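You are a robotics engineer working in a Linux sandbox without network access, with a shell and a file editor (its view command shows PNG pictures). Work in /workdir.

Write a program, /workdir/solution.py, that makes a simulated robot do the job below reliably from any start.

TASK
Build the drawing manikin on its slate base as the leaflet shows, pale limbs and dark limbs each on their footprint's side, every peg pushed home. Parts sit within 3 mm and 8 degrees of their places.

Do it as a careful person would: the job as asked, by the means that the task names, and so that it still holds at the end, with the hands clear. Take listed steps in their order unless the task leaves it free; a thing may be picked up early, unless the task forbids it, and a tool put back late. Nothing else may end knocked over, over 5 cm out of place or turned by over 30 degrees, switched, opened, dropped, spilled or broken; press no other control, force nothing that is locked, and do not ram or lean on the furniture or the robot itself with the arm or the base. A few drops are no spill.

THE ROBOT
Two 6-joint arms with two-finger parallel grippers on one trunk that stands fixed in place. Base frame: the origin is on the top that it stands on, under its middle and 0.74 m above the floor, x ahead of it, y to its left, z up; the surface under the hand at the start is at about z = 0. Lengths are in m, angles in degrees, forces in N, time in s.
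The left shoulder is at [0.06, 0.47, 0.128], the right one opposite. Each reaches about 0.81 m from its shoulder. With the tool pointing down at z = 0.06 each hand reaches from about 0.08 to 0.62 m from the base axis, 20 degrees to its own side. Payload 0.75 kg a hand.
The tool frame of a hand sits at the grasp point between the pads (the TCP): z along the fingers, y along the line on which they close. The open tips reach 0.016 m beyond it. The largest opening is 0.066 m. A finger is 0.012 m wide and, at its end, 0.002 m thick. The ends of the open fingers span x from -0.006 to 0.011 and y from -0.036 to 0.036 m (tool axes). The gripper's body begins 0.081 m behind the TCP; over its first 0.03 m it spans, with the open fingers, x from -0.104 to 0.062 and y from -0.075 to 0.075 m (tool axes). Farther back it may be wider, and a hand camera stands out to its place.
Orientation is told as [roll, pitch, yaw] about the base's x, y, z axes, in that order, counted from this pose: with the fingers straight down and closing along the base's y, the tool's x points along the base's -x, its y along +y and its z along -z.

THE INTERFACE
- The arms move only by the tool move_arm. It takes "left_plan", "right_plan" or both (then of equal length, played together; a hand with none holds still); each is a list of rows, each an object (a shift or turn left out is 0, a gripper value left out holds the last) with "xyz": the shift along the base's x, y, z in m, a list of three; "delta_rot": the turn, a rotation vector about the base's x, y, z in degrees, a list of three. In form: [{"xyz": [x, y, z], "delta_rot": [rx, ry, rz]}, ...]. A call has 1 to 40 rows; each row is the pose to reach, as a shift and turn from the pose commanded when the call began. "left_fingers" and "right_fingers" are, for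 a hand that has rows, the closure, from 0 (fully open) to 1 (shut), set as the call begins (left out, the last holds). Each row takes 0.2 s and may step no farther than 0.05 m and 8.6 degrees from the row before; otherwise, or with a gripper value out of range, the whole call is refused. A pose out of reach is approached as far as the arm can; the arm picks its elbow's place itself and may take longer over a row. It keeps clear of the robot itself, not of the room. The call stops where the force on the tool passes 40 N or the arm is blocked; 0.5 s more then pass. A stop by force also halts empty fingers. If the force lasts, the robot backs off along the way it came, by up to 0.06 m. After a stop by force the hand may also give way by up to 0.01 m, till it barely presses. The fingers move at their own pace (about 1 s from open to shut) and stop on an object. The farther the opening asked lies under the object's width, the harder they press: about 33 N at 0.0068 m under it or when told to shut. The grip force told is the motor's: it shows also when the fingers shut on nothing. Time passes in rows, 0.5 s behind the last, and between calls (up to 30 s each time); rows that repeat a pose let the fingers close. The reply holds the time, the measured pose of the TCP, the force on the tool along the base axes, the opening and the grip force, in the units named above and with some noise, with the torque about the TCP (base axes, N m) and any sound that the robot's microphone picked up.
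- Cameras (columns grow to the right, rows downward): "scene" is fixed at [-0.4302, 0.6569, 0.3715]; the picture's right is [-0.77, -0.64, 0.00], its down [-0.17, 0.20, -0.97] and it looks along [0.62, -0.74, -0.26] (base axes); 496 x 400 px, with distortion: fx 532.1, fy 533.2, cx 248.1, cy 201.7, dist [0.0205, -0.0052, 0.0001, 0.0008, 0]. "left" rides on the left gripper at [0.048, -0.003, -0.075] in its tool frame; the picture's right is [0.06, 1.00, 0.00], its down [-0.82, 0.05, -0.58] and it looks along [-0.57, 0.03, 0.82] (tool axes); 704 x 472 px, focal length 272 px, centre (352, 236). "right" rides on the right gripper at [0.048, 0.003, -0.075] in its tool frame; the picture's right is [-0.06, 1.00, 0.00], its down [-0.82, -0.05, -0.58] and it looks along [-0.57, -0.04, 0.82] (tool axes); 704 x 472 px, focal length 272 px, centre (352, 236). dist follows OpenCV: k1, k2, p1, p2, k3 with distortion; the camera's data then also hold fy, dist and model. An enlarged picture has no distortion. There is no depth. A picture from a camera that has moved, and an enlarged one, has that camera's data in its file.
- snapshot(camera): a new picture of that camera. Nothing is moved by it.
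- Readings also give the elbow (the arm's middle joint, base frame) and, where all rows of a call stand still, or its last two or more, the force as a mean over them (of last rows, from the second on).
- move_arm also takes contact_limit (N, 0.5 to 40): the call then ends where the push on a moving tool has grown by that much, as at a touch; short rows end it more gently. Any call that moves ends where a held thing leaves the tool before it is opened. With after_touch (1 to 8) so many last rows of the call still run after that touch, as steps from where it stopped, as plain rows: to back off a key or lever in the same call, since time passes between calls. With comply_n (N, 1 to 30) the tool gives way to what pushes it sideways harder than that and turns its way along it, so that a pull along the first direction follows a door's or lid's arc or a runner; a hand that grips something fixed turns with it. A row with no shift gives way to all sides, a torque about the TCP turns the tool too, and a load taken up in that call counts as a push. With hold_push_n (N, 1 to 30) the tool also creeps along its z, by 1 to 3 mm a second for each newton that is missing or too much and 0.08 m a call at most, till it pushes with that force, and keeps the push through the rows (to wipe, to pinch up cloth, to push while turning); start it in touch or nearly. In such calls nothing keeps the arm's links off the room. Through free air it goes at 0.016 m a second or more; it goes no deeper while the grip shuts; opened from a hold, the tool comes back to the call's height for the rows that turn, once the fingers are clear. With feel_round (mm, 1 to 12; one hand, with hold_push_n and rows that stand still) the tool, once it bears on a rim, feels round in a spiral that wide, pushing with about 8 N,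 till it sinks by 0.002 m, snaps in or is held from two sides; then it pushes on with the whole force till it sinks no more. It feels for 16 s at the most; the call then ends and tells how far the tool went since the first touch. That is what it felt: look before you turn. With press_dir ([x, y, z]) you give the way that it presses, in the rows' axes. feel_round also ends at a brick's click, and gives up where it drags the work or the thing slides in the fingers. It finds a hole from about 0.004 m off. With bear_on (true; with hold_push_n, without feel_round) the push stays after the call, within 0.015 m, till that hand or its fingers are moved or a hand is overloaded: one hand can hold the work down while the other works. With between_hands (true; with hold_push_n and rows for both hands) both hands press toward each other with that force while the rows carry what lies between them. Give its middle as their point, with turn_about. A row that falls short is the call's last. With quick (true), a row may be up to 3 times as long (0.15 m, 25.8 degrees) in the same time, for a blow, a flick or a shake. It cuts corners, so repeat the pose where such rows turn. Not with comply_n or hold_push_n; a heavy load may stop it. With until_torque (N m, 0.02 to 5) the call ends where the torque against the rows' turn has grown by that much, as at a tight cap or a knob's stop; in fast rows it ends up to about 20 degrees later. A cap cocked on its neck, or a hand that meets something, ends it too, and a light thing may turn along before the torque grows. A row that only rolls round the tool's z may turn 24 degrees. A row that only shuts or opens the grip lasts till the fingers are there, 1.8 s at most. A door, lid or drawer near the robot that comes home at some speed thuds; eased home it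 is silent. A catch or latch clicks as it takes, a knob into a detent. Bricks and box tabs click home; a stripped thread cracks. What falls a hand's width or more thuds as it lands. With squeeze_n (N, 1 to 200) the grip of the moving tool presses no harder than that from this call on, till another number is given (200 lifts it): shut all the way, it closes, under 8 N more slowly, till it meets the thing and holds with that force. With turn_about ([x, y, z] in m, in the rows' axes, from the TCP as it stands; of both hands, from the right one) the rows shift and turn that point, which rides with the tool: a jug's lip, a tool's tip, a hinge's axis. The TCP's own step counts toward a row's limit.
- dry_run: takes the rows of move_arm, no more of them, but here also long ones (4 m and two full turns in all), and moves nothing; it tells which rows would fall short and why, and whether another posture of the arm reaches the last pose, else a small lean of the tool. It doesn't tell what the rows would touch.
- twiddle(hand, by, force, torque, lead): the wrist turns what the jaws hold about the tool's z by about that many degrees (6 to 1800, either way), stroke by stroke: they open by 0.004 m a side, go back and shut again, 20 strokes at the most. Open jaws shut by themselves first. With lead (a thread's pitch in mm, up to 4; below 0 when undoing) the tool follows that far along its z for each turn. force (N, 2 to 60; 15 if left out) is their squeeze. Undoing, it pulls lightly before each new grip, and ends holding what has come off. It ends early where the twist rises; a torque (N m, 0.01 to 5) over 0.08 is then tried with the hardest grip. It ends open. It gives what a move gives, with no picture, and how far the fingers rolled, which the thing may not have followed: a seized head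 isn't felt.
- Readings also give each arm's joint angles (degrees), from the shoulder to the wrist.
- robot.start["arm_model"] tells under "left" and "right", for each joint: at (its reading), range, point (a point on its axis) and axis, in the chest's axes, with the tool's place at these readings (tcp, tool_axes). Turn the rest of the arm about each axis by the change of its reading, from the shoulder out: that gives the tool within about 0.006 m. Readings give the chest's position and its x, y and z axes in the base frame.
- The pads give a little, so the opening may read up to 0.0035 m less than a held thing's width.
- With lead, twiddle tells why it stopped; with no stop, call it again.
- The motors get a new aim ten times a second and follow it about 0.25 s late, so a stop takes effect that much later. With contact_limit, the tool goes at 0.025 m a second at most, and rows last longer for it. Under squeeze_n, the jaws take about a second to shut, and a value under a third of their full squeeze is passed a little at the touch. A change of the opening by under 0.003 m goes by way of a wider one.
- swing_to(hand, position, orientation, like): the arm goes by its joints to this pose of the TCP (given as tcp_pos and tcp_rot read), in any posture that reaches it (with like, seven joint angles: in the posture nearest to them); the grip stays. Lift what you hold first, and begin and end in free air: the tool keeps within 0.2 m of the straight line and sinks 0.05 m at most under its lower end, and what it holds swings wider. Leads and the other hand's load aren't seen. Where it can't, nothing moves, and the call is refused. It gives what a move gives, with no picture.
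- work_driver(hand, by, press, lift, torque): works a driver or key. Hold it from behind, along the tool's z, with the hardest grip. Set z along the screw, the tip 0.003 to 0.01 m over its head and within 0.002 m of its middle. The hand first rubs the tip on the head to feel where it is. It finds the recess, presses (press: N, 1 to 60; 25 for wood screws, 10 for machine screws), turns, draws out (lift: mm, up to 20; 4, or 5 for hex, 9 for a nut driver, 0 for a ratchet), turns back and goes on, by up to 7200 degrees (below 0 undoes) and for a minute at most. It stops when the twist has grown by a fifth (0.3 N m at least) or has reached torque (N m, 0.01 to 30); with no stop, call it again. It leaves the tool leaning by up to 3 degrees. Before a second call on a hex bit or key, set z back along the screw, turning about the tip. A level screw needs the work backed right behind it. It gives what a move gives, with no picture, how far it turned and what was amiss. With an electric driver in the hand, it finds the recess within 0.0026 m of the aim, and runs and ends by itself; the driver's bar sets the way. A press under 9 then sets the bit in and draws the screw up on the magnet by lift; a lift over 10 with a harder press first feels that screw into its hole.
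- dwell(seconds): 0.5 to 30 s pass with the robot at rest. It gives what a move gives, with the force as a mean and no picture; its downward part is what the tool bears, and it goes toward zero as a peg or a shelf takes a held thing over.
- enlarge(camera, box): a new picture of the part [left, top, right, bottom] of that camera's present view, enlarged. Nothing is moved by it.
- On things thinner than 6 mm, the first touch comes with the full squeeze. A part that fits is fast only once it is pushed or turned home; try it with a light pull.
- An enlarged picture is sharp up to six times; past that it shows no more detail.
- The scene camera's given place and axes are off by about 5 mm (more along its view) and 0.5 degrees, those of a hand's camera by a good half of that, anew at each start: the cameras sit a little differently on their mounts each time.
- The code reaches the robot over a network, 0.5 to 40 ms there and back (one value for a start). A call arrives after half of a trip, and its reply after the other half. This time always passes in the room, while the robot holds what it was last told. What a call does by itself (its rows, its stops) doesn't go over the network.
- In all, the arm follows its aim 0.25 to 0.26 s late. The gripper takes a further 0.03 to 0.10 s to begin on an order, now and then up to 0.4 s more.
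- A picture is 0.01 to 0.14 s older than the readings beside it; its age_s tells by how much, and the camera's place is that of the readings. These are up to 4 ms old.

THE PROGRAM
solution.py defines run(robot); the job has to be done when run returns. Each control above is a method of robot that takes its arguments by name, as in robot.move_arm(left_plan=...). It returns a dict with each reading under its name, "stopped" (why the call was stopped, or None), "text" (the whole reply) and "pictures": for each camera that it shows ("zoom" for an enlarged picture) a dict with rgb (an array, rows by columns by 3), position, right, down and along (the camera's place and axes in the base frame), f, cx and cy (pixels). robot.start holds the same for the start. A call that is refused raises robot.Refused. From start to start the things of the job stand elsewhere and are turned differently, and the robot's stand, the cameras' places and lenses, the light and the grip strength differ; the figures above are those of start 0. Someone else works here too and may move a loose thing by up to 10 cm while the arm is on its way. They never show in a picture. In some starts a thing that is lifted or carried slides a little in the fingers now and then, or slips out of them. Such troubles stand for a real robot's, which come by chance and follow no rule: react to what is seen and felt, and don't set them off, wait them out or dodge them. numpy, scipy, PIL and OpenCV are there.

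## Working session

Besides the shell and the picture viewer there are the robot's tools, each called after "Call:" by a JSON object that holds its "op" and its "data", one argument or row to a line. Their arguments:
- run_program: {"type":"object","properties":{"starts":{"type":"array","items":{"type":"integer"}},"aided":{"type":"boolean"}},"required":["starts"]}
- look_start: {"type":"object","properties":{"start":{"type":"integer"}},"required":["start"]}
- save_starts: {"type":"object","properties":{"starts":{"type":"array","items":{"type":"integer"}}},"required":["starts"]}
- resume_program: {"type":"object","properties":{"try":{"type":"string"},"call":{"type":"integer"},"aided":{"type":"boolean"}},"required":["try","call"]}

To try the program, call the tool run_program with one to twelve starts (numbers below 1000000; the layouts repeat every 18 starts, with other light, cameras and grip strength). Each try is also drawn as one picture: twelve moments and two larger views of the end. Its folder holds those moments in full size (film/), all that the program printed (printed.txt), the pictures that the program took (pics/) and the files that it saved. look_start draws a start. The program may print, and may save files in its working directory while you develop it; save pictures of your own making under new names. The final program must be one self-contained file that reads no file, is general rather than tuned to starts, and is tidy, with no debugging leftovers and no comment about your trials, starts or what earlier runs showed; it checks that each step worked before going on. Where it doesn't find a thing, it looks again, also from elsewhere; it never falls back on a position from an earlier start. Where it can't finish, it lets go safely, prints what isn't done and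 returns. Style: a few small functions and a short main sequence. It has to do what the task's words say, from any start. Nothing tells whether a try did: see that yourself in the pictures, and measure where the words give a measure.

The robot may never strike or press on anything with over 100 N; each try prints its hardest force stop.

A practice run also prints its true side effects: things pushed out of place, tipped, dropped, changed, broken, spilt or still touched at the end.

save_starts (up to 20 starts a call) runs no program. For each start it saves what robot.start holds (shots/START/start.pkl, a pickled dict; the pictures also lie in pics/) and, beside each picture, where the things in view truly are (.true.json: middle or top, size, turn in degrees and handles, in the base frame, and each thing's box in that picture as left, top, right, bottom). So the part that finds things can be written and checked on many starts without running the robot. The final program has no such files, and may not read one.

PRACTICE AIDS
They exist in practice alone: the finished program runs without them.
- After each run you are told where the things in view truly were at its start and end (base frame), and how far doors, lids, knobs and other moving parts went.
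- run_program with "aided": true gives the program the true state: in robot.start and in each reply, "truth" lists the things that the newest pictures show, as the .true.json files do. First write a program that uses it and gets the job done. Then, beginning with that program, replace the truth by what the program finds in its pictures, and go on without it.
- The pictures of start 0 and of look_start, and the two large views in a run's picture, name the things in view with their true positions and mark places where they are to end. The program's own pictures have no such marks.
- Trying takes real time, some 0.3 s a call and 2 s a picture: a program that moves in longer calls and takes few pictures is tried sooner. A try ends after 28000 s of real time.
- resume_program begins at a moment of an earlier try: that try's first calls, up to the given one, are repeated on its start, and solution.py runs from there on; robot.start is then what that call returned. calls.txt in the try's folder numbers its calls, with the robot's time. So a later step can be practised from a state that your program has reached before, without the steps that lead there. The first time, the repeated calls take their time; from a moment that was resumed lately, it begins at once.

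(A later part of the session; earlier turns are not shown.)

```bash
cd /workdir && cat src/80_job.py
```

```text
# ---------------------------------------------------------------- taking and putting down

def look_at_part(bench, arm, part, doubt, earlier=()):
    """Takes a close look at a loose part and notes its pose; gives the view."""
    view, others = arm.look(apply(part.pose, part.cloud), 28), bench.things(but=part)
    tipping = 0.2 if lean_of(part.pose) < 8 * DEG else 2
    spread = (doubt, doubt, 2.5, tipping, tipping, 0.01 if part.round and tipping < 1 else doubt)
    frame, share = fit_thing([view], part.pieces, part.pose, spread, 60, others)
    dbg('locate',change(part.pose,frame)*U6,share,agreement([view],part,frame,others),chk(arm,part,frame))
    if share * agreement([view], part, frame, others) < 0.3:
        part.pose = None
        raise Trouble(f"the {part.name} is not where it was")
    if earlier and part.apart(frame, part.pose) < 3 * MM:
        frame = fit_thing([*earlier, view], part.pieces, frame, spread, 20, others)[0]
    part.pose = frame
    return view


def within_reach(grip, lies, spare=2):
    """Whether the robot's own body lets the hand get at a part in this pose, with some mm to spare."""
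    if abs(grip.arm.width - grip.opening) > 2 * MM and not grip.arm.holds:
        grip.arm.grip(grip.opening)
    at, off, over = grip.taking(lies)
    around = box((-spare, spare), (-spare, spare), (-spare,))
    way_down = straight(over, off, 12 * MM)
    return grip.arm.reaches([over, *way_down] + [shift(*aside) @ at for aside in around])


def take(bench, grip):
    """Picks a part up and lifts it clear of the others."""
    arm, part = grip.arm, grip.part
    dbg('grip',arm.side,180-lean_of(grip.held)/DEG,joints_for(arm.side,grip.taking()[0])/DEG,joints_for(arm.side,grip.placing(bench.figure.seat(part))[0])/DEG)
    bench.travel(arm, grip.taking()[2], opening=OPEN)
    view = look_at_part(bench, arm, part, 5)
    bench.grip, arm.adrift = grip, True
    part.taken_at.append(grip.taking()[0])
    arm.grip(grip.opening)
    arm.go(grip.taking()[1], step=12 * MM)
    look_at_part(bench, arm, part, 2, [view])
    arm.go(grip.taking()[0], step=5 * MM)
    arm.settle()
    lies, part.pose = part.pose, None
    dbg('grasp err',change(arm.goal,arm.pose)*U6)
    arm.grip(0, grip.squeeze)
    dbg('width',arm.width*1000,grip.width*1000)
    if not (arm.holds and -5 * MM < arm.width - grip.width < 2 * MM):
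        arm.grip(grip.opening)
        raise Trouble(f"the fingers did not close on the {part.name} as they should")
    grip.closed_on(lies)
    at, off, over = grip.taking(arm.pose @ grip.held)
    arm.play(straight(at, off, 4 * MM) + straight(off, over, 15 * MM))


def rests_for(bench, grip, frame):
    """Poses on the mats in which a part, now in this pose, can be put down with a grip."""
    arm, part = grip.arm, grip.part
    rest = resting(grip, frame)
    rest = shift(*-apply(rest, part.middle)[:2]) @ rest
    laden, obstacles = hand_solid(grip.opening, grip.load()), bench.obstacles(but=part)
    spots, options = bench.free_spots(arm, part), []
    for yaw in np.arange(0, 360, 15) * DEG:
        rests = [shift(*spot, MAT_TOP) @ turn(z=yaw) @ rest for spot in spots]
        costs = [pass_cost(arm.side, grip.taking(lies), laden, obstacles, 22 * MM) for lies in rests]
        options += [(costs[i], rests[i]) for i in np.argsort(costs)[:2]]
    return (rest for rest in cheapest_first(options) if within_reach(grip, rest))


def put_down(bench, grip, rest):
    """Sets the held part down gently, and takes the hand away."""
    arm = grip.arm
    at, off, over = grip.taking(rest)
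    dbg('put',arm.side,lean_of(rest)/DEG,joints_for(arm.side,at)/DEG,rest[:3,3]*1000)
    bench.travel(arm, over, grip.load())
    arm.go(off, step=12 * MM)
    with suppress(Trouble):  # a light grip may lose the part at the touch
        descend(grip, rest, (-2 if grip.squeeze == FULL_SQUEEZE else 1.5) * MM, 1)
    arm.relax()
    arm.grip(grip.opening, grip.squeeze)
    arm.go(at @ shift(z=-20 * MM), over, step=10 * MM)
    bench.grip, grip.part.pose, arm.adrift = None, rest, True


def fitting_grip(bench, part, lies):
    """The best grip that takes a part from this pose to its peg, or None."""
    if lean_of(lies) > 8 * DEG:
        return None
    grips = grips_for(bench.arms_for(lies)[0], part, lies, bench.figure.seat(part),
                      bench.obstacles(but=part))
    spares = (4,) if len(part.taken_at) > 1 else (4, 1)
    return next((grip for spare in spares for grip in grips if within_reach(grip, lies, spare)), None)


def leads_on(bench, part, rest):
    """Whether a part that is put down like this can next be fitted, or at least be stood up."""
    if part.stands(rest):
        return fitting_grip(bench, part, levelled(rest, MAT_TOP)) is not None
    if lean_of(rest) < lean_of(part.pose) - 30 * DEG:
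        return True
    grips = righting_grips(bench.arms_for(rest)[0], part, rest, bench.obstacles(but=part))
    return any(part.stands(resting(grip, rest)) for grip in grips[:1])


def stand_up(bench, part):
    """Moves a part that has fallen, or stands awkwardly, to a better pose on a free spot of a mat."""
    for arm in bench.arms_for(part.pose):
        grips = righting_grips(arm, part, part.pose, bench.obstacles(but=part))
        for grip in islice((grip for grip in grips[:60] if within_reach(grip, part.pose)), 0, 12, 4):
            for rest in rests_for(bench, grip, part.pose):
                if leads_on(bench, part, rest):
                    take(bench, grip)
                    put_down(bench, grip, rest)
                    bench.examine(part, rest)
                    return
    part.pose = None
    raise Trouble(f"no grip reaches the {part.name}")


def fetch(bench, part):
    """Finds a part and takes it up so that it can be fitted; gives the grip."""
    for _ in range(5):
        if part.pose is None:
            bench.search(part)
        grip = fitting_grip(bench, part, part.pose)
        if grip is not None:
            take(bench, grip)
            return grip
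        stand_up(bench, part)
    raise Trouble(f"the {part.name} does not stay standing")


# ---------------------------------------------------------------- setting a part on its peg

def view_of_seat(bench, grip):
    """A close view of the held part and its peg."""
    arm, part = grip.arm, grip.part
    lower = apply(arm.pose @ grip.held, part.cloud[part.cloud[:, 2] < 45 * MM])
    view = arm.look(np.vstack([lower, apply(bench.figure.seat(part), loft([-35, 0], 18))]))
    view.riders.append((part.pieces, inverse(arm.mount) @ grip.held))
    return view


def see_held(grip, view, known):
    """Notes how the part sits in the hand, also if it has slid or swung between the fingers."""
    arm, pieces = grip.arm, view.riders.pop()[0]
    frame, pinch = arm.pose @ grip.held, arm.pose @ grip.pinch
    best = fit_thing([view], pieces, frame, (0.6, 0.4, 0.6, 1.2, 1.5, 1.2), 24, known, pinch)
    for spread, reach, pivot, gain in (((0.7, 0.7, 8, 1.5, 1.5, 1.5), 160, shift(*pinch[:3, 3]), 0.05),
                                       ((5, 1, 5, 4, 15, 5), 160, pinch, 0.15)):
        if best[1] < 0.75:
            moved = fit_thing([view], pieces, frame, spread, reach, known, pivot)
            moved = fit_thing([view], pieces, moved[0], spread, reach // 3, known, pivot)
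            best = moved if moved[1] > best[1] + gain else best
    dbg('held',change(np.eye(4),inverse(pinch)@best[0]@inverse(frame)@pinch)*U6,best[1])
    if best[1] < 0.5:
        raise Trouble(f"the {grip.part.name} does not show in the hand")
    grip.held = inverse(arm.pose) @ best[0]
    view.riders.append((pieces, inverse(arm.mount) @ grip.held))
    if lean_of(best[0]) > 12 * DEG:
        raise Trouble(f"the {grip.part.name} has swung round in the hand")


def look_at_seat(bench, grip, earlier=()):
    """Notes how the figure stands and how the part sits in the hand; gives the view."""
    part, view = grip.part, view_of_seat(bench, grip)
    figure = bench.figure.fitted([*earlier, view], part)
    dbg('figure',change(bench.figure.seat(part),figure.seat(part))*U6,figure.shows([view], part.carrier),plays(figure))
    see_held(grip, view, figure.things())
    # A foot has the colour of its footprint, so less of its outline shows.
    if figure.shows([view], part.carrier) < (0.25 if part.kind == "shin" else 0.45):
        raise Trouble(f"the peg for the {part.name} is not where it was")
    bench.figure = figure
    return view


def descend(grip, seat, floor, most, steer=True):
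    """Lowers the part to a height over its seat, pushing with so many N at most."""
    arm, push, waited = grip.arm, 0.0, 0
    arm.snapped = False
    height = grip.height_over(seat)
    while height > floor and waited < 3 and not arm.snapped:
        moves = jacobian(arm.side, arm.joints + arm.offset, grip.held)
        drop = np.clip(abs(height - grip.part.peg_length) / 2, 1.5 * MM, 3.5 * MM)
        arm.play([shift(z=max(height - drop, floor - MM)) @ seat @ inverse(grip.held)],
                 lead=arm.urge - push * moves[2] / STIFFNESS)
        miss = change(seat, arm.pose @ grip.held)
        dbg('down',miss*U6,push,arm.reply[arm.side+'_contact_force'],trunk())
        if height - miss[2] < 0.5 * MM:
            push, waited = min(push + 0.5 + most / 10, most), waited + (push >= most)
        elif height - miss[2] > drop + MM:
            push /= 2
        height = miss[2]
        if steer:
            arm.urge = arm.urge - 0.4 * np.linalg.solve(moves, miss * (1, 1, 0, 1, 1, 1))
    if arm.snapped:
        grip.part.mounted = grip.part.snapped = True


def peg_is_in(bench, grip, highest):
    """Whether the part has snapped, or is down to this height without the trunk tipping under it."""
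    part, seat = grip.part, bench.figure.seat(grip.part)
    height = grip.height_over(seat)
    if part.kind not in ARM_KINDS or height > highest:
        return part.snapped or height <= highest
    view = view_of_seat(bench, grip)
    now = bench.figure.fitted([view], part, doubt=0.5, tipping=1.5)
    dbg('sunk',(grip.height_over(now.seat(part))-height)*1000,height*1000,now.shows([view], part.carrier),trunk())
    return (now.shows([view], part.carrier) > 0.45
            and grip.height_over(now.seat(part)) < (part.peg_length + height) / 2)


def push_home(bench, grip):
    """Pushes a part that is on its peg all the way down; an arm of the figure is drawn straight."""
    arm, part, seat = grip.arm, grip.part, bench.figure.seat(grip.part)
    if part.kind in PLAY:
        place = bench.figure.base @ part.place
        x, y, z = apply(inverse(place), seat[:3, 3])
        seat = place @ shift(x, y - np.clip(y, -2 * MM, 2 * MM), z)
        floor = 0.6 * MM if part.kind in OUTBOARD_KINDS else -0.7 * MM
        descend(grip, seat @ grip.seating, floor, 1.5, steer=part.kind != "pelvis")
    elif not part.snapped:
        descend(grip, seat @ grip.seating, -4 * MM, 16, steer=False)
    arm.relax()


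def lift_off(grip):
    """Draws the held part straight up, by the length of its peg and some more."""
    arm = grip.arm
    arm.play(straight(arm.pose, shift(z=grip.part.peg_length + 8 * MM) @ arm.pose, 3 * MM))


def mount(bench, grip):
    """Carries a part to the figure, lowers it till the peg is in its socket and pushes it home."""
    arm, part = grip.arm, grip.part
    bench.figure = Figure(bench.parts, levelled(bench.figure.base, 0))
    bench.travel(arm, grip.placing(bench.figure.seat(part))[2], grip.load())
    outward = np.sign(part.place[0, 3] or -SIDES[arm.side]) * bench.figure.base[:3, 0]
    # An outboard peg swings outward under a touch, so a socket had better wait for it there.
    for aside in np.array([0, 0.9, -0.8, 0, 1.6, -1.4]) + 0.5 * (part.kind in OUTBOARD_KINDS):
        view = look_at_seat(bench, grip)
        arm.go(grip.placing(bench.figure.seat(part))[1], step=10 * MM)
        look_at_seat(bench, grip, [view])
        seat = shift(*outward * aside * MM) @ bench.figure.seat(part)
        entry = part.peg_length - 3.7 * MM
        descend(grip, seat @ grip.seating, entry, 2 if part.kind in PLAY else 4)
        # The head's socket is so tight that it grips the peg from its very tip.
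        if peg_is_in(bench, grip, entry + 2.2 * MM * (part.kind == "head")):
            push_home(bench, grip)
            if not (part.snapped or part.kind in PLAY):
                see_held(grip, view_of_seat(bench, grip), bench.figure.things())
            part.mounted = peg_is_in(bench, grip, (7.5 if part.kind == "head" else 4.5) * MM)
            if part.mounted:
                return
        dbg('MISSED',final(arm,part))
        lift_off(grip)
        arm.go(grip.placing(seat)[2], step=10 * MM)
    raise Trouble(f"the {part.name} does not find its peg")


def let_go(bench, grip):
    """Opens the fingers and backs away into free air."""
    arm = grip.arm
    arm.grip(grip.opening)
    back = shift(z=10 * MM) @ arm.pose @ shift(z=-60 * MM)
    arm.go(back, step=12 * MM)
    bench.grip = None
    arm.go(shift(z=max(20 * MM, OVER_PARTS + 20 * MM - back[2, 3])) @ back)


# ---------------------------------------------------------------- checking and mending

def look_at_figure(bench, part):
    """Looks aslant at the base and at a part's place, and notes how the figure stands."""
    base = levelled(bench.figure.base, 0)
    place = base @ part.place
    for arm in bench.arms_for(base @ shift(20 * part.place[0, 3])):
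        along = np.degrees(yaw_of(base) - bearing(arm.side, place[:3, 3]))
        swerves = (along + 90) % 180 - 90 + np.array([-40, 40])
        if bench.face(arm, (base + place)[:3, 3] / 2, 0.26 + 0.42 * place[2, 3], swerves, 30):
            bench.figure = bench.figure.refound(arm.look())
            top = apply(bench.figure.seat(part), np.vstack([part.cloud, loft([-35], 18)]))
            views = [arm.look(np.vstack([top, apply(bench.figure.base, BASE_PIECES[0][0])]), 8),
                     arm.look(top, 8)]
            bench.figure = bench.figure.fitted(views, part, 3, 1)
            return views
    raise Trouble("neither hand gets a view of the figure")


def sits_well(bench, part, leeway):
    """Whether a part is seen in its place; what a new grip can mend is held to closer limits."""
    views = look_at_figure(bench, part)
    off = inverse(bench.figure.base @ part.place) @ bench.figure.pose(part)
    dbg('check',change(shift(*part.middle),off@shift(*part.middle))*U6,bench.figure.shows(views,None),bench.figure.shows(views,part),final(None,part),plays(bench.figure))
    if bench.figure.shows(views, part) < 0.35:
        for other in bench.parts:
            if other.rests_on(part):
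                other.mounted = other.snapped = other.home = False
        raise Trouble(f"the {part.name} has come off")
    angle = lean_of(off) if part.round else np.linalg.norm(change(np.eye(4), off)[3:])
    aside, gap = apply(off, part.middle) - part.middle, bench.figure.play[part][2]
    mendable = max(abs(aside[1]) / (2.1 * MM), angle / (7 * DEG), gap / (1.6 * MM))
    return np.linalg.norm(aside) < 3 * MM and mendable < leeway


def reseat(bench, part):
    """Takes hold of a mounted part again, turns it to its place and pushes it home."""
    hold, options = HOLDS[part.kind][0], []
    for arm in bench.arms:
        options += [(cost, Grip(arm, part, hold, way, tilt, hold[3], seating)) for cost, way, tilt, seating
                    in fitting_grips(arm, part, bench.figure.pose(part), bench.obstacles(but=part))]
    if not options:
        raise Trouble(f"no grip reaches the mounted {part.name}")
    grip = cheapest_first(options)[0]
    arm, back = grip.arm, shift(z=-55 * MM)
    bench.travel(arm, grip.placing(bench.figure.pose(part))[0] @ back, opening=OPEN)
    view = arm.look(apply(bench.figure.pose(part), np.vstack([part.cloud, loft([-35], 18)])))
    seen = bench.figure.fitted([view], part, 3, 1)
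    bench.figure.base = shift(*change(bench.figure.pose(part), seen.pose(part))[:3]) @ bench.figure.base
    at = grip.placing(bench.figure.pose(part))[0]
    bench.grip = grip
    arm.go(at @ back, at, step=8 * MM, opening=grip.opening)
    arm.settle(0.8 * MM)
    arm.grip(0)
    grip.closed_on(bench.figure.pose(part) @ grip.seating)
    goal = grip.placing(bench.figure.base @ part.place)[0]
    arm.go(shift(z=max(arm.pose[2, 3] - goal[2, 3], 0)) @ goal)
    arm.settle(0.8 * MM)
    push_home(bench, grip)
    let_go(bench, grip)


def make_sure(bench, part):
    """Looks whether a mounted part is home, and seats it again till it is."""
    passed, part.home = part.home, False
    for tries, leeway in enumerate((0.95 if passed else 0.75, 0.8, 0.9, 1.0)):
        if tries:
            dbg('RESEAT')
            reseat(bench, part)
        pushed = passed or part.snapped or part.kind in PLAY or tries > 1
        if sits_well(bench, part, leeway) and pushed:
            part.home = True
            return
    raise Trouble(f"the {part.name} does not stay in its place")


def free_hand(bench):
    """Puts down whatever the hand was at work with, or lets go of it if it is on its peg."""
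    grip = bench.grip
    if grip is None:
        return
    arm, part = grip.arm, grip.part
    part.mounted |= distance(arm.pose @ grip.held, bench.figure.seat(part)) < part.peg_length - 2 * MM
    if part.mounted or not arm.holds:
        let_go(bench, grip)
        return
    lift_off(grip)
    rest = next(rests_for(bench, grip, arm.pose @ grip.held), None)
    if rest is None:
        raise Trouble(f"there is no room to put the {part.name} down")
    put_down(bench, grip, rest)
    bench.examine(part, rest)


# ---------------------------------------------------------------- the job

def get_ready(bench):
    """Measures the arms and looks over the mats; after a trouble, looks how the figure stands."""
    if bench.figure is None:
        bench.figure = Figure(bench.parts, calibrate(bench.arms))
        bench.survey(bench.arms[::-1], NEAR_VIEWS)
        return
    if resumed(): return #dbg
    free_hand(bench)
    for part in bench.undone()[:1]:
        if part.carrier is None:
            look_at_figure(bench, part)
        else:
            make_sure(bench, part.carrier)


def build(bench):
    for part in bench.undone():
        dbg('=====',part.name,keep(bench))
        if not part.mounted:
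            grip = fetch(bench, part)
            mount(bench, grip)
            let_go(bench, grip)
        make_sure(bench, part)
    for part in bench.parts[:-1]:
        if part.kind in ("head", "hand"):
            make_sure(bench, part)


def withdraw(bench):
    free_hand(bench)
    for arm in bench.arms:
        bench.park(arm)


def persist(robot, bench, *steps):
    """Takes the steps in their order and begins anew after a trouble, a few times for each part."""
    troubles = []
    while troubles.count(len(bench.undone())) < 8:
        try:
            for step in steps:
                step(bench)
            return
        except (Trouble, robot.Refused) as trouble:
            print(trouble)
            dbg('TROUBLE',trouble)
            troubles.append(len(bench.undone()))


def run(robot):
    bench = Bench(robot)
    persist(robot, bench, get_ready, build)
    persist(robot, bench, withdraw)
    if bench.undone():
        print("Not in place:", ", ".join(part.name for part in bench.undone()))
    dbg('END',ending(robot,bench))
```

```bash
cd /workdir && sed -n 255,335p runs/042_start74/dbg.txt | cut -c1-230; ls runs/042_start74 | head -20
```

```text
[329] ===== neck 329
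[329] costs [2.29 2.3  2.34 2.45]
[331] grip left 35.00 [-110.82    6.55  131.69   24.86   70.47 -150.78] [-81.25  15.2   56.22   4.96  74.11  -7.95]
[331] route 0.00 22.00 114.00
[333] locate [ 0.08  0.78 -1.52  0.06 -0.13  0.  ] 0.80 0.98 
[336] locate [-0.01 -0.06  0.49  0.06 -0.08  0.  ] 0.83 0.99 
[338] grasp err [-0.31 -0.73  0.33 -0.12 -0.01  0.16]
[339] width 16.50 18.00
[340] route 0.11 22.00 114.00
[343] figure [-1.95 -2.37  0.38  0.03 -0.2  -0.26] 0.87 pp(0.0,0.1,0.0,-0.2)
[343] held [-0.22 -0.06 -0.01 -0.58  0.13  0.38] 0.83
[345] figure [ 0.06  0.2  -0.13 -0.14  0.08  0.09] 0.84 pp(-0.0,0.0,-0.1,-0.1)
[345] held [ 0.02 -0.02  0.09  0.14  0.29 -0.1 ] 0.83
[346] down [-0.12 -0.18 17.25  0.04  0.03 -0.11] 0.00 [2.2, -20.1, 11.7] 
[347] down [-0.4   0.71 14.73  0.04  0.04 -0.08] 0.00 [3.6, -20.0, 12.3] 
[348] down [-0.18  0.1  12.64  0.03  0.05 -0.06] 0.00 [1.9, -20.4, 11.6] 
[349] down [-0.36 -0.21 11.04  0.04  0.06 -0.04] 0.00 [2.9, -21.0, 10.5] 
[350] down [-0.35 -0.42  9.45  0.03  0.06 -0.12] 0.00 [1.9, -20.1, 11.0] 
[351] down [-0.32 -0.19  7.43  0.15  0.02 -0.15] 0.00 [2.7, -19.8, 10.9] 
[352] down [ 0.41 -0.13  5.52  0.04  0.08  0.22] 0.00 [2.6, -20.5, 11.3] 
[353] down [ 0.17  0.23  2.73 -0.04 -0.02  0.02] 0.00 [1.6, -18.8, 10.8] 
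[354] down [ 0.13 -0.23  1.39 -0.45 -0.06 -0.09] 0.00 [2.8, -18.5, 9.9] 
[355] NOTE move_arm {'heard': 'snap'}
[355] down [ 0.48 -0.62  0.27 -0.43 -0.13 -0.03] 0.00 [-0.1, 3.4, 3.7] 
[359] route 0.00 22.00 114.00
[363] check [-0.14  0.66  0.13 -0.21  0.02 -0.25] 0.85 0.86  pp(0.0,-0.3,-0.0,-0.2) pn(0.1,0.0,0.0,-0.0)
[363] ===== head 363
[363] costs [5.18 5.34 5.63 5.89]
[396] grip right 30.00 [  77.52   -8.85  143.33    7.13   74.89 -169.78] [76.46 -3.76 71.7   0.3  82.07 -0.02]
[396] route 0.00 22.00 114.00
[397] route 0.00 22.00 114.00
[399] locate [-0.19  0.88  0.45  0.   -0.09  0.  ] 0.87 0.98 
[402] locate [ 0.44 -0.06 -0.06 -0.   -0.04 -0.  ] 0.84 0.99 
[404] grasp err [ 0.42  0.75  0.37  0.13 -0.01 -0.03]
[405] width 29.90 32.00
[406] route 0.09 22.00 114.00
[409] figure [ 2.65  1.56  0.41 -0.17  0.16  0.08] 0.38 pp(0.0,-0.1,-0.1,0.1)
[409] held [-0.25 -0.01  0.1   0.65 -0.4  -0.19] 0.86
[409] TROUBLE the peg for the head is not where it was
[411] put right 0.00 [ 31.59 -26.24 157.47  33.58  27.12 -56.84] [ 231.29 -303.17    9.  ]
[411] route 0.00 22.00 114.00
[414] down [ 0.29  0.68 14.58  0.06 -0.25  0.07] 0.00 [1.3, 0.2, 6.3] 
[415] down [ 0.36  0.8  13.18  0.07 -0.25 -0.01] 0.00 [-0.1, 0.9, 5.8] 
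[416] down [ 0.13  0.2  11.62  0.01 -0.11  0.04] 0.00 [1.2, 2.5, 3.8] 
[417] down [-0.66  0.14 10.26  0.13  0.33  0.08] 0.00 [1.8, 0.3, 5.6] 
[418] down [-0.33 -1.14  8.48 -0.34  0.33  0.24] 0.00 [1.2, -3.0, 4.6] 
[419] down [ 0.42 -0.05  7.04  0.06 -0.23 -0.26] 0.00 [2.1, -1.2, 5.1] 
[420] down [ 0.11 -0.05  5.48 -0.05 -0.16  0.05] 0.00 [-0.1, -0.2, 4.5] 
[421] down [-0.2   0.05  3.55 -0.01 -0.08  0.01] 0.00 [-0.1, -0.2, 4.6] 
[422] down [ 1.08  0.21  0.73 -0.09 -0.01 -0.16] 0.00 [1.6, 0.8, 6.6] 
[423] down [ 1.86  1.52  0.59  0.28 -0.36 -0.39] 0.00 [-0.3, -1.8, 12.8] 
[424] down [ 2.6   2.08  0.73  0.46 -0.69  0.12] 0.60 [0.0, -0.9, 13.1] 
[425] down [ 1.35  0.44  0.03  0.12 -0.36 -0.04] 1 [1.3, 0.9, 7.6] 
[426] down [ 1.21  0.25  0.03  0.17 -0.29 -0.19] 1 [3.0, 1.2, 4.8] 
[427] down [ 0.84 -0.03  0.01  0.22 -0.12  0.09] 1 [-1.0, 2.1, 6.9] 
[428] down [ 0.84 -0.13  0.    0.22 -0.12  0.09] 1 [0.7, -1.0, 12.4] 
[431] route 0.00 22.00 114.00
[434] route 0.00 22.00 114.00
[436] route 0.00 22.00 114.00
[438] examined head 0.92 0.05 
[438] route 0.00 22.00 114.00
[439] route 0.00 22.00 114.00
[443] check [ 0.01  0.47  0.12 -0.15  0.06 -0.07] 0.79 0.87  pp(0.0,-0.2,0.0,-0.1) pn(0.1,0.1,0.0,0.0)
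[443] ===== head 443
[443] costs [0.74 0.74 0.86 0.87]
[445] grip right 25.00 [ 48.03 -23.69 155.48 -11.36  24.07  20.27] [76.36  0.56 65.98  0.26 88.25 -0.37]
[445] route 0.00 22.00 114.00
[446] route 0.00 22.00 114.00
[448] locate [-1.69 -0.98  0.55 -0.03  0.08  0.  ] 0.87 0.99 
[451] locate [ 0.71  0.42  0.22 -0.02  0.08 -0.  ] 0.83 0.98 
[453] grasp err [ 0.42 -0.04 -0.22 -0.01 -0.01 -0.17]
[454] width 29.60 32.00
[455] route 0.00 22.00 114.00
[458] figure [ 0.13 -0.43  0.21 -0.03  0.08  0.21] 0.00 pp(0.0,-0.1,0.0,0.2)
[458] held [ 0.33  0.03  0.16  0.23 -0.51 -0.19] 0.86
[458] TROUBLE the peg for the head is not where it was
[460] put right 0.00 [ 42.85 -24.33 155.51   3.93  24.62  -6.75] [ 231.29 -303.17    9.  ]
[460] route 0.00 22.00 114.00
[463] down [ 0.25 -0.46 13.3  -0.21  0.11  0.07] 0.00 [1.2, -0.8, 6.0] 
[464] down [-0.12  1.17 12.39  0.18  0.08  0.3 ] 0.00 [-0.3, 1.5, 5.8] 
[465] down [ 0.04 -0.14 10.73  0.01 -0.28 -0.34] 0.00 [3.1, 0.4, 4.7] 
calls.txt
dbg.txt
film
film.png
log.pkl
ov.pkl
pics
printed.txt
solution.py
states.pkl
```

```bash
cd /workdir && export OMP_NUM_THREADS=1 && python3 dev/ov.py runs/042_start74 2 1 409 458 p409 p458 2>&1 | tail -3
```

```text
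(no output)
```

View /tmp/a.png

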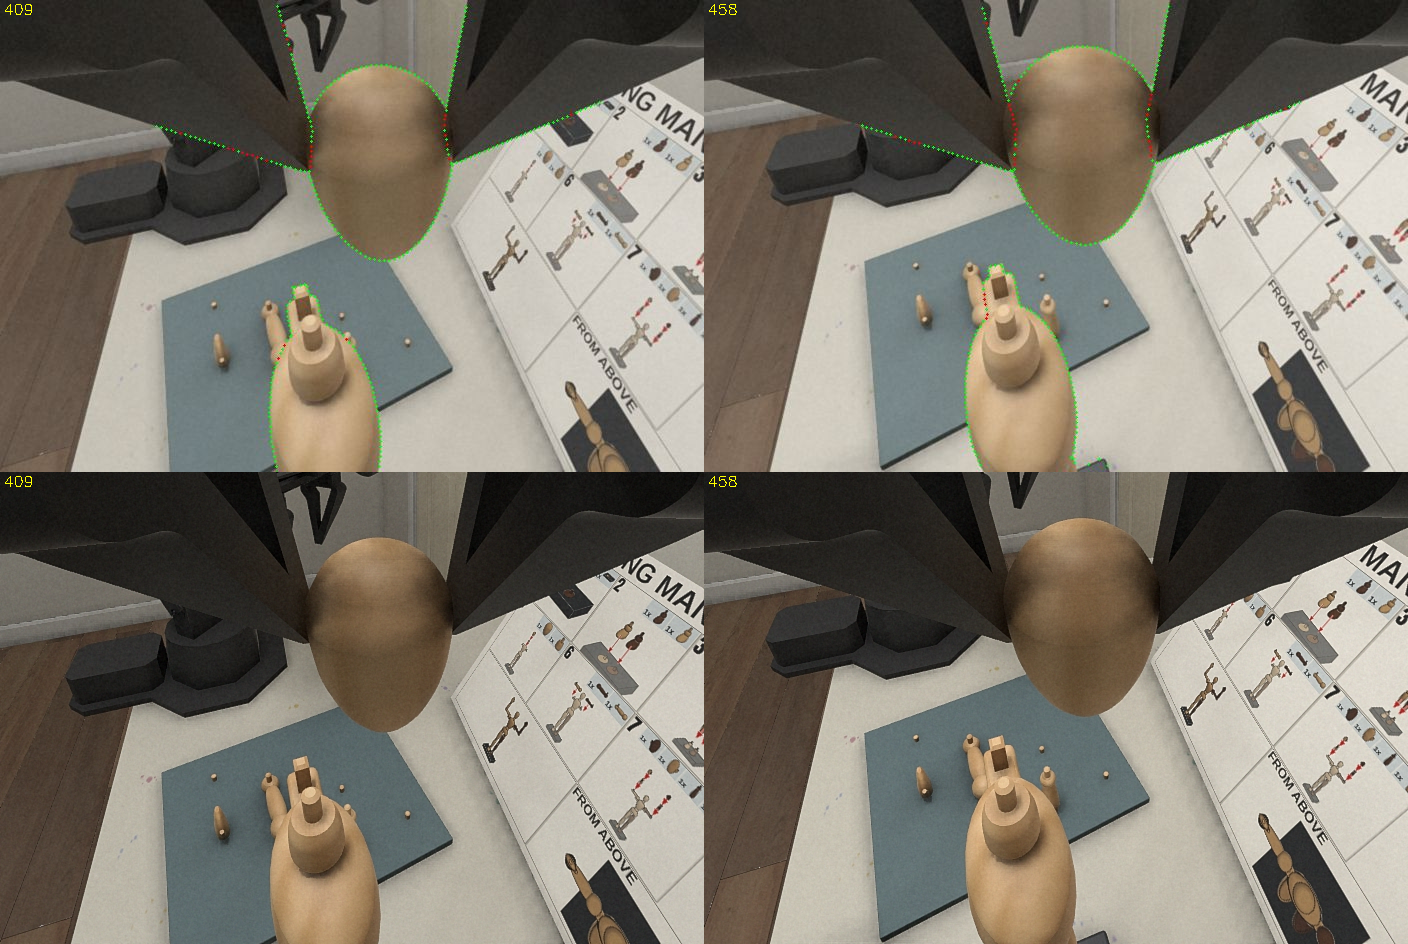

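```bash
cd /workdir && cat src/30_vision.py
```

```text
# ---------------------------------------------------------------- seeing
# A body is a pair: its pieces, each with its tone, and its pose in the camera's frame.

LAYER = {"slate": 0, "print": 1, "pale": 2, "dark": 2, "finger": 3}
TONES = list(LAYER)
SWELL = 0.5  # pixels by which all of a body's outline may be off, outward or inward


class View:
    """A picture from a hand: its lens, the camera's pose and the bodies that ride with it."""

    def __init__(self, picture, camera=None, riders=(), white=None):
        self.image = cv2.GaussianBlur(np.asarray(picture["rgb"], np.float32), (0, 0), 0.6)
        self.size = np.array(self.image.shape[1::-1])
        self.focal = picture["f"]
        self.centre = np.array([picture["cx"], picture["cy"]]) - 0.5
        self.camera, self.riders, self.white = camera, list(riders), white

    @cached_property
    def wood(self):
        return wood_map(self)

    def pixels(self, points):
        return points[..., :2] / points[..., 2:] * self.focal + self.centre

    def direction(self, pixel):
        ray = self.camera[:3, :3] @ np.append((pixel - self.centre) / self.focal, 1.0)
        return ray / np.linalg.norm(ray)

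    def on_level(self, pixel, height):
        """The point at this height that shows in the pixel."""
        ray = self.direction(pixel)
        return self.camera[:3, 3] + ray * (height - self.camera[2, 3]) / ray[2]

    def bodies(self, things):
        """Things of the room, each its pieces and pose, as bodies; the riders come last."""
        room = inverse(self.camera)
        return [(pieces, room @ frame) for pieces, frame in things] + self.riders

    def covered(self, things):
        """Where the fingers or the wood of these things show, with some margin."""
        tones = paint(self, silhouettes(self, self.bodies(things)))[..., 1]
        return cv2.dilate(tones, np.ones((5, 5))) > TONES.index("slate") + 1


def silhouettes(view, bodies):
    """The convex outlines of all pieces in view, from the back to the front."""
    found = []
    for number, (pieces, frame) in enumerate(bodies):
        for cloud, tone in pieces:
            points = apply(frame, cloud)
            points = points[points[:, 2] > 8 * MM]
            pixels = view.pixels(points)
            if len(points) > 2 and (pixels.max(0) > 0).all() and (pixels.min(0) < view.size).all():
                hull = cv2.convexHull(pixels.astype(np.float32), returnPoints=False)[:, 0]
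                order = (LAYER[tone], -np.linalg.norm(points.mean(0)))
                found.append((order, number, TONES.index(tone), points[hull]))
    return [item[1:] for item in sorted(found, key=lambda item: item[0])]


def paint(view, hulls):
    """For each pixel the body and the tone that lie in front, counted from one."""
    labels = np.zeros((*view.size[::-1], 2), np.uint8)
    for number, tone, corners in hulls:
        polygon = np.round(view.pixels(corners) * 16).astype(np.int32)
        cv2.fillConvexPoly(labels, polygon, (number + 1, tone + 1), shift=4)
    return labels


def walk_round(view, corners, gap):
    """Evenly spaced points on a convex outline, with their outward normals in the picture."""
    after = np.roll(corners, -1, 0)
    sides = view.pixels(after) - view.pixels(corners)
    lengths = np.hypot(*sides.T) + 1e-9
    way = np.r_[0, np.cumsum(lengths)]
    gap = min(gap, way[-1] / 16)
    stops = np.arange(gap / 2, way[-1], gap)
    i = np.searchsorted(way, stops) - 1
    share = ((stops - way[i]) / lengths[i])[:, None]
    share = share * corners[i, 2:] / (share * corners[i, 2:] + (1 - share) * after[i, 2:])
    normals = sides[i, ::-1] * [1, -1] / lengths[i, None]
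    return corners[i] + share * (after[i] - corners[i]), normals


class Outline:
    """The points at which the bodies ought to show an edge in a view."""

    def __init__(self, view, bodies):
        hulls = silhouettes(view, bodies)
        labels = paint(view, hulls)
        rows = [np.zeros((0, 8))]
        for number, tone, corners in hulls:
            points, normals = walk_round(view, corners, 12 if TONES[tone] == "slate" else 5)
            pixels = view.pixels(points)
            framed = ((pixels > 5) & (pixels < view.size - 6)).all(1)
            points, normals, pixels = points[framed], normals[framed], pixels[framed]
            inner, near, far = (labels[tuple(np.round(pixels + d * normals).astype(int).T[::-1])]
                                for d in (-1, 2, 4))
            clear = (inner == (number + 1, tone + 1)).all(1)
            for blocker in (tone + 1, TONES.index("finger") + 1):
                clear &= (near[:, 1] != blocker) & (far[:, 1] != blocker)
            weight = edge_trust(apply(inverse(bodies[number][1]), points), TONES[tone]) * clear
            tags = np.tile([number, tone], (len(points), 1))
            rows.append(np.c_[points, normals, weight, tags][weight > 0])
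        rows = np.vstack(rows)
        self.view, self.points, self.normals = view, rows[:, :3], rows[:, 3:5]
        self.weight, self.body, self.tone = rows[:, 5], *rows[:, 6:].T.astype(int)

    def edges(self, reach):
        """Offsets along each normal, in half pixels, and how clear an edge lies at each."""
        offsets = np.arange(-reach - 4, reach + 4.1, 0.5)
        normals = self.normals[:, None, None]
        grid = (self.view.pixels(self.points)[:, None, None] + offsets[:, None, None] * normals
                + np.arange(-2, 3)[:, None] * normals[..., ::-1] * [-1, 1])
        colours = cv2.remap(self.view.image, grid.reshape(len(grid), -1, 2).astype(np.float32),
                            None, cv2.INTER_LINEAR, borderMode=cv2.BORDER_REPLICATE)
        colours = colours.reshape(*grid.shape[:3], 3).mean(2)
        slope = np.linalg.norm(gaussian_filter1d(colours, 1.6, axis=1, order=1), axis=2)
        before, here, after = slope[:, 7:-9], slope[:, 8:-8], slope[:, 9:-7]
        peak = (here > before) & (here >= maximum_filter1d(slope, 7, axis=1)[:, 8:-8])
        fine = 0.25 * (before - after) / np.minimum(before - 2 * here + after, -1e-6)
        logs = np.log(gaussian_filter1d(colours, 1.2, axis=1) + 10)
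        inside, step = logs[:, 4:-12], logs[:, 4:-12] - logs[:, 12:-4]
        contrast = step.mean(2) ** 2 + 27 * step.var(2)
        woody = np.clip((inside[..., 0] - inside[..., 2] - 0.05) / 0.2, 0.1, 1)
        # Dark wood is glossy: its rim looks grey, but still darker than a light ground.
        shaded = (self.tone[:, None] == TONES.index("dark")) & (step.mean(2) < 0)
        woody[shaded] = np.maximum(woody[shaded], 0.75)
        woody[np.isin(self.tone, [TONES.index("slate"), TONES.index("finger")])] = 1
        return offsets[8:-8] + fine * peak, peak * woody * contrast / (contrast + 0.04)

    def match(self, blur):
        """For each point the offset of the likeliest edge and the belief in it."""
        if not len(self.points):
            return np.zeros(0), np.zeros(0)
        offsets, clarity = self.edges(int(3 * blur + 1))
        belief = clarity * np.exp(-0.5 * (offsets / blur) ** 2)
        best = np.arange(len(belief)), belief.argmax(1)
        return offsets[best], belief[best]

    def levers(self):
        """How far each point moves along its normal as its body shifts and turns."""
        depth = self.points[:, 2:]
        along = -(self.normals * self.points[:, :2]).sum(1, keepdims=True) / depth
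        push = np.hstack([self.normals, along]) * self.view.focal / depth
        return np.hstack([push, np.cross(self.points, push)])


def edge_trust(local, tone):
    """Rims that may lie in their own shadow count little; of a finger only the blade counts."""
    x, _, z = local.T
    if tone == "finger":
        return 1.0 * ((z > -18 * MM) | ((x < 0.33 * z - 6 * MM) & (z > -38 * MM)))
    return np.where(z < 1.5 * MM, 0.2, 1.0) * (0.5 if tone == "slate" else 1.0)


def motions(scene, guess, spread):
    """For each view, how its bodies shift and turn with one spread of each unknown."""
    def frames(values):
        return [np.array([frame for _, frame in bodies]) for _, bodies in scene(values)]

    undo = [np.linalg.inv(stack) for stack in frames(guess)]
    tried = [frames(guess + 1e-3 * step) for step in np.diag(spread)]
    result = []
    for i, back in enumerate(undo):
        d = np.array([trial[i] for trial in tried]) @ back
        six = np.concatenate([d[..., :3, 3], d[..., [2, 0, 1], [1, 2, 0]]], axis=2) / 1e-3
        result.append(six.transpose(1, 2, 0))
    return result


def best_draw(outlines, slopes, start, reach):
    """The step, in spreads, that lays the most outline points on edges within reach."""
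    clarity = np.vstack([o.edges(reach)[1] * o.weight[:, None] for o in outlines if len(o.points)])
    few = slice(None, None, len(clarity) // 300 + 1)
    clarity, slopes = np.pad(clarity[few], ((0, 0), (1, 1))), np.vstack(slopes)[few]
    rows, random = np.arange(len(slopes)), np.random.default_rng(0)
    steps = np.zeros((1, len(start)))
    scatter = np.eye(len(start))
    for blur in reach / 8 * 0.6 ** np.arange(4):
        drawn = random.normal(size=(3000, len(start))) @ scatter.T
        steps = np.vstack([steps, steps[random.integers(len(steps), size=3000)] + drawn])
        field = gaussian_filter1d(maximum_filter1d(clarity, int(3 * blur) | 1, axis=1), 1.5 * blur)
        field[:, [0, -1]] = 0
        columns = np.clip(np.round(2 * (steps @ slopes.T + reach)) + 1, 0, 4 * reach + 2)
        score = field[rows, columns.astype(int)].mean(1) - 0.003 * ((start + steps) ** 2).sum(1)
        steps = steps[np.argsort(-score)[:25]]
        stiffness = slopes.T @ slopes / len(slopes) / (0.6 * blur) ** 2 + 2 * np.eye(len(start))
        scatter = np.linalg.cholesky(np.linalg.inv(stiffness))
    return steps[0]


def fit(scene, spread, guess=None, reach=0, blurs=(4, 2.5, 1.5, 1, 1)):
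    """The unknowns that lay the outlines of a scene on the edges in its pictures.

    scene(unknowns) lists (view, bodies); the unknowns are expected within their spread of zero.
    With a reach (pixels) the outlines are first sought that far from where they are guessed.
    """
    spread = np.asarray(spread, float)
    guess = np.zeros(len(spread)) if guess is None else np.array(guess, float)
    for blur in (None,) * bool(reach) + tuple(blurs):
        outlines = [Outline(view, bodies) for view, bodies in scene(guess)]
        if not any(len(o.points) for o in outlines):
            break
        slopes = [np.einsum("ij,ijk->ik", o.levers(), motion[o.body])
                  for o, motion in zip(outlines, motions(scene, guess, spread))]
        if blur is None:
            guess += spread * best_draw(outlines, slopes, guess / spread, reach)
            continue
        stiffness, pull = np.eye(len(spread)), -guess / spread
        for outline, slope in zip(outlines, slopes):
            offset, belief = outline.match(blur)
            weight = belief * outline.weight / blur**2
            # Blur and gloss make a body look a little fatter or thinner; that is not its distance.
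            member = outline.body[:, None] == np.unique(outline.body)
            swell = (weight * slope.T) @ member / (weight @ member + 1 / SWELL**2)
            weighted = weight * (slope.T - swell @ member.T)
            stiffness, pull = stiffness + weighted @ slope, pull + weighted @ offset
        guess += spread * np.linalg.solve(stiffness, pull)
    return guess


def support(sights, numbers):
    """The share of these bodies' outlines that lies on edges, over a list of (view, bodies)."""
    found = total = 0.0
    for view, bodies in sights:
        outline = Outline(view, bodies)
        weight = outline.weight * np.isin(outline.body, numbers)
        found, total = found + weight @ outline.match(1.2)[1], total + weight.sum()
    return found / (total + 3)
```

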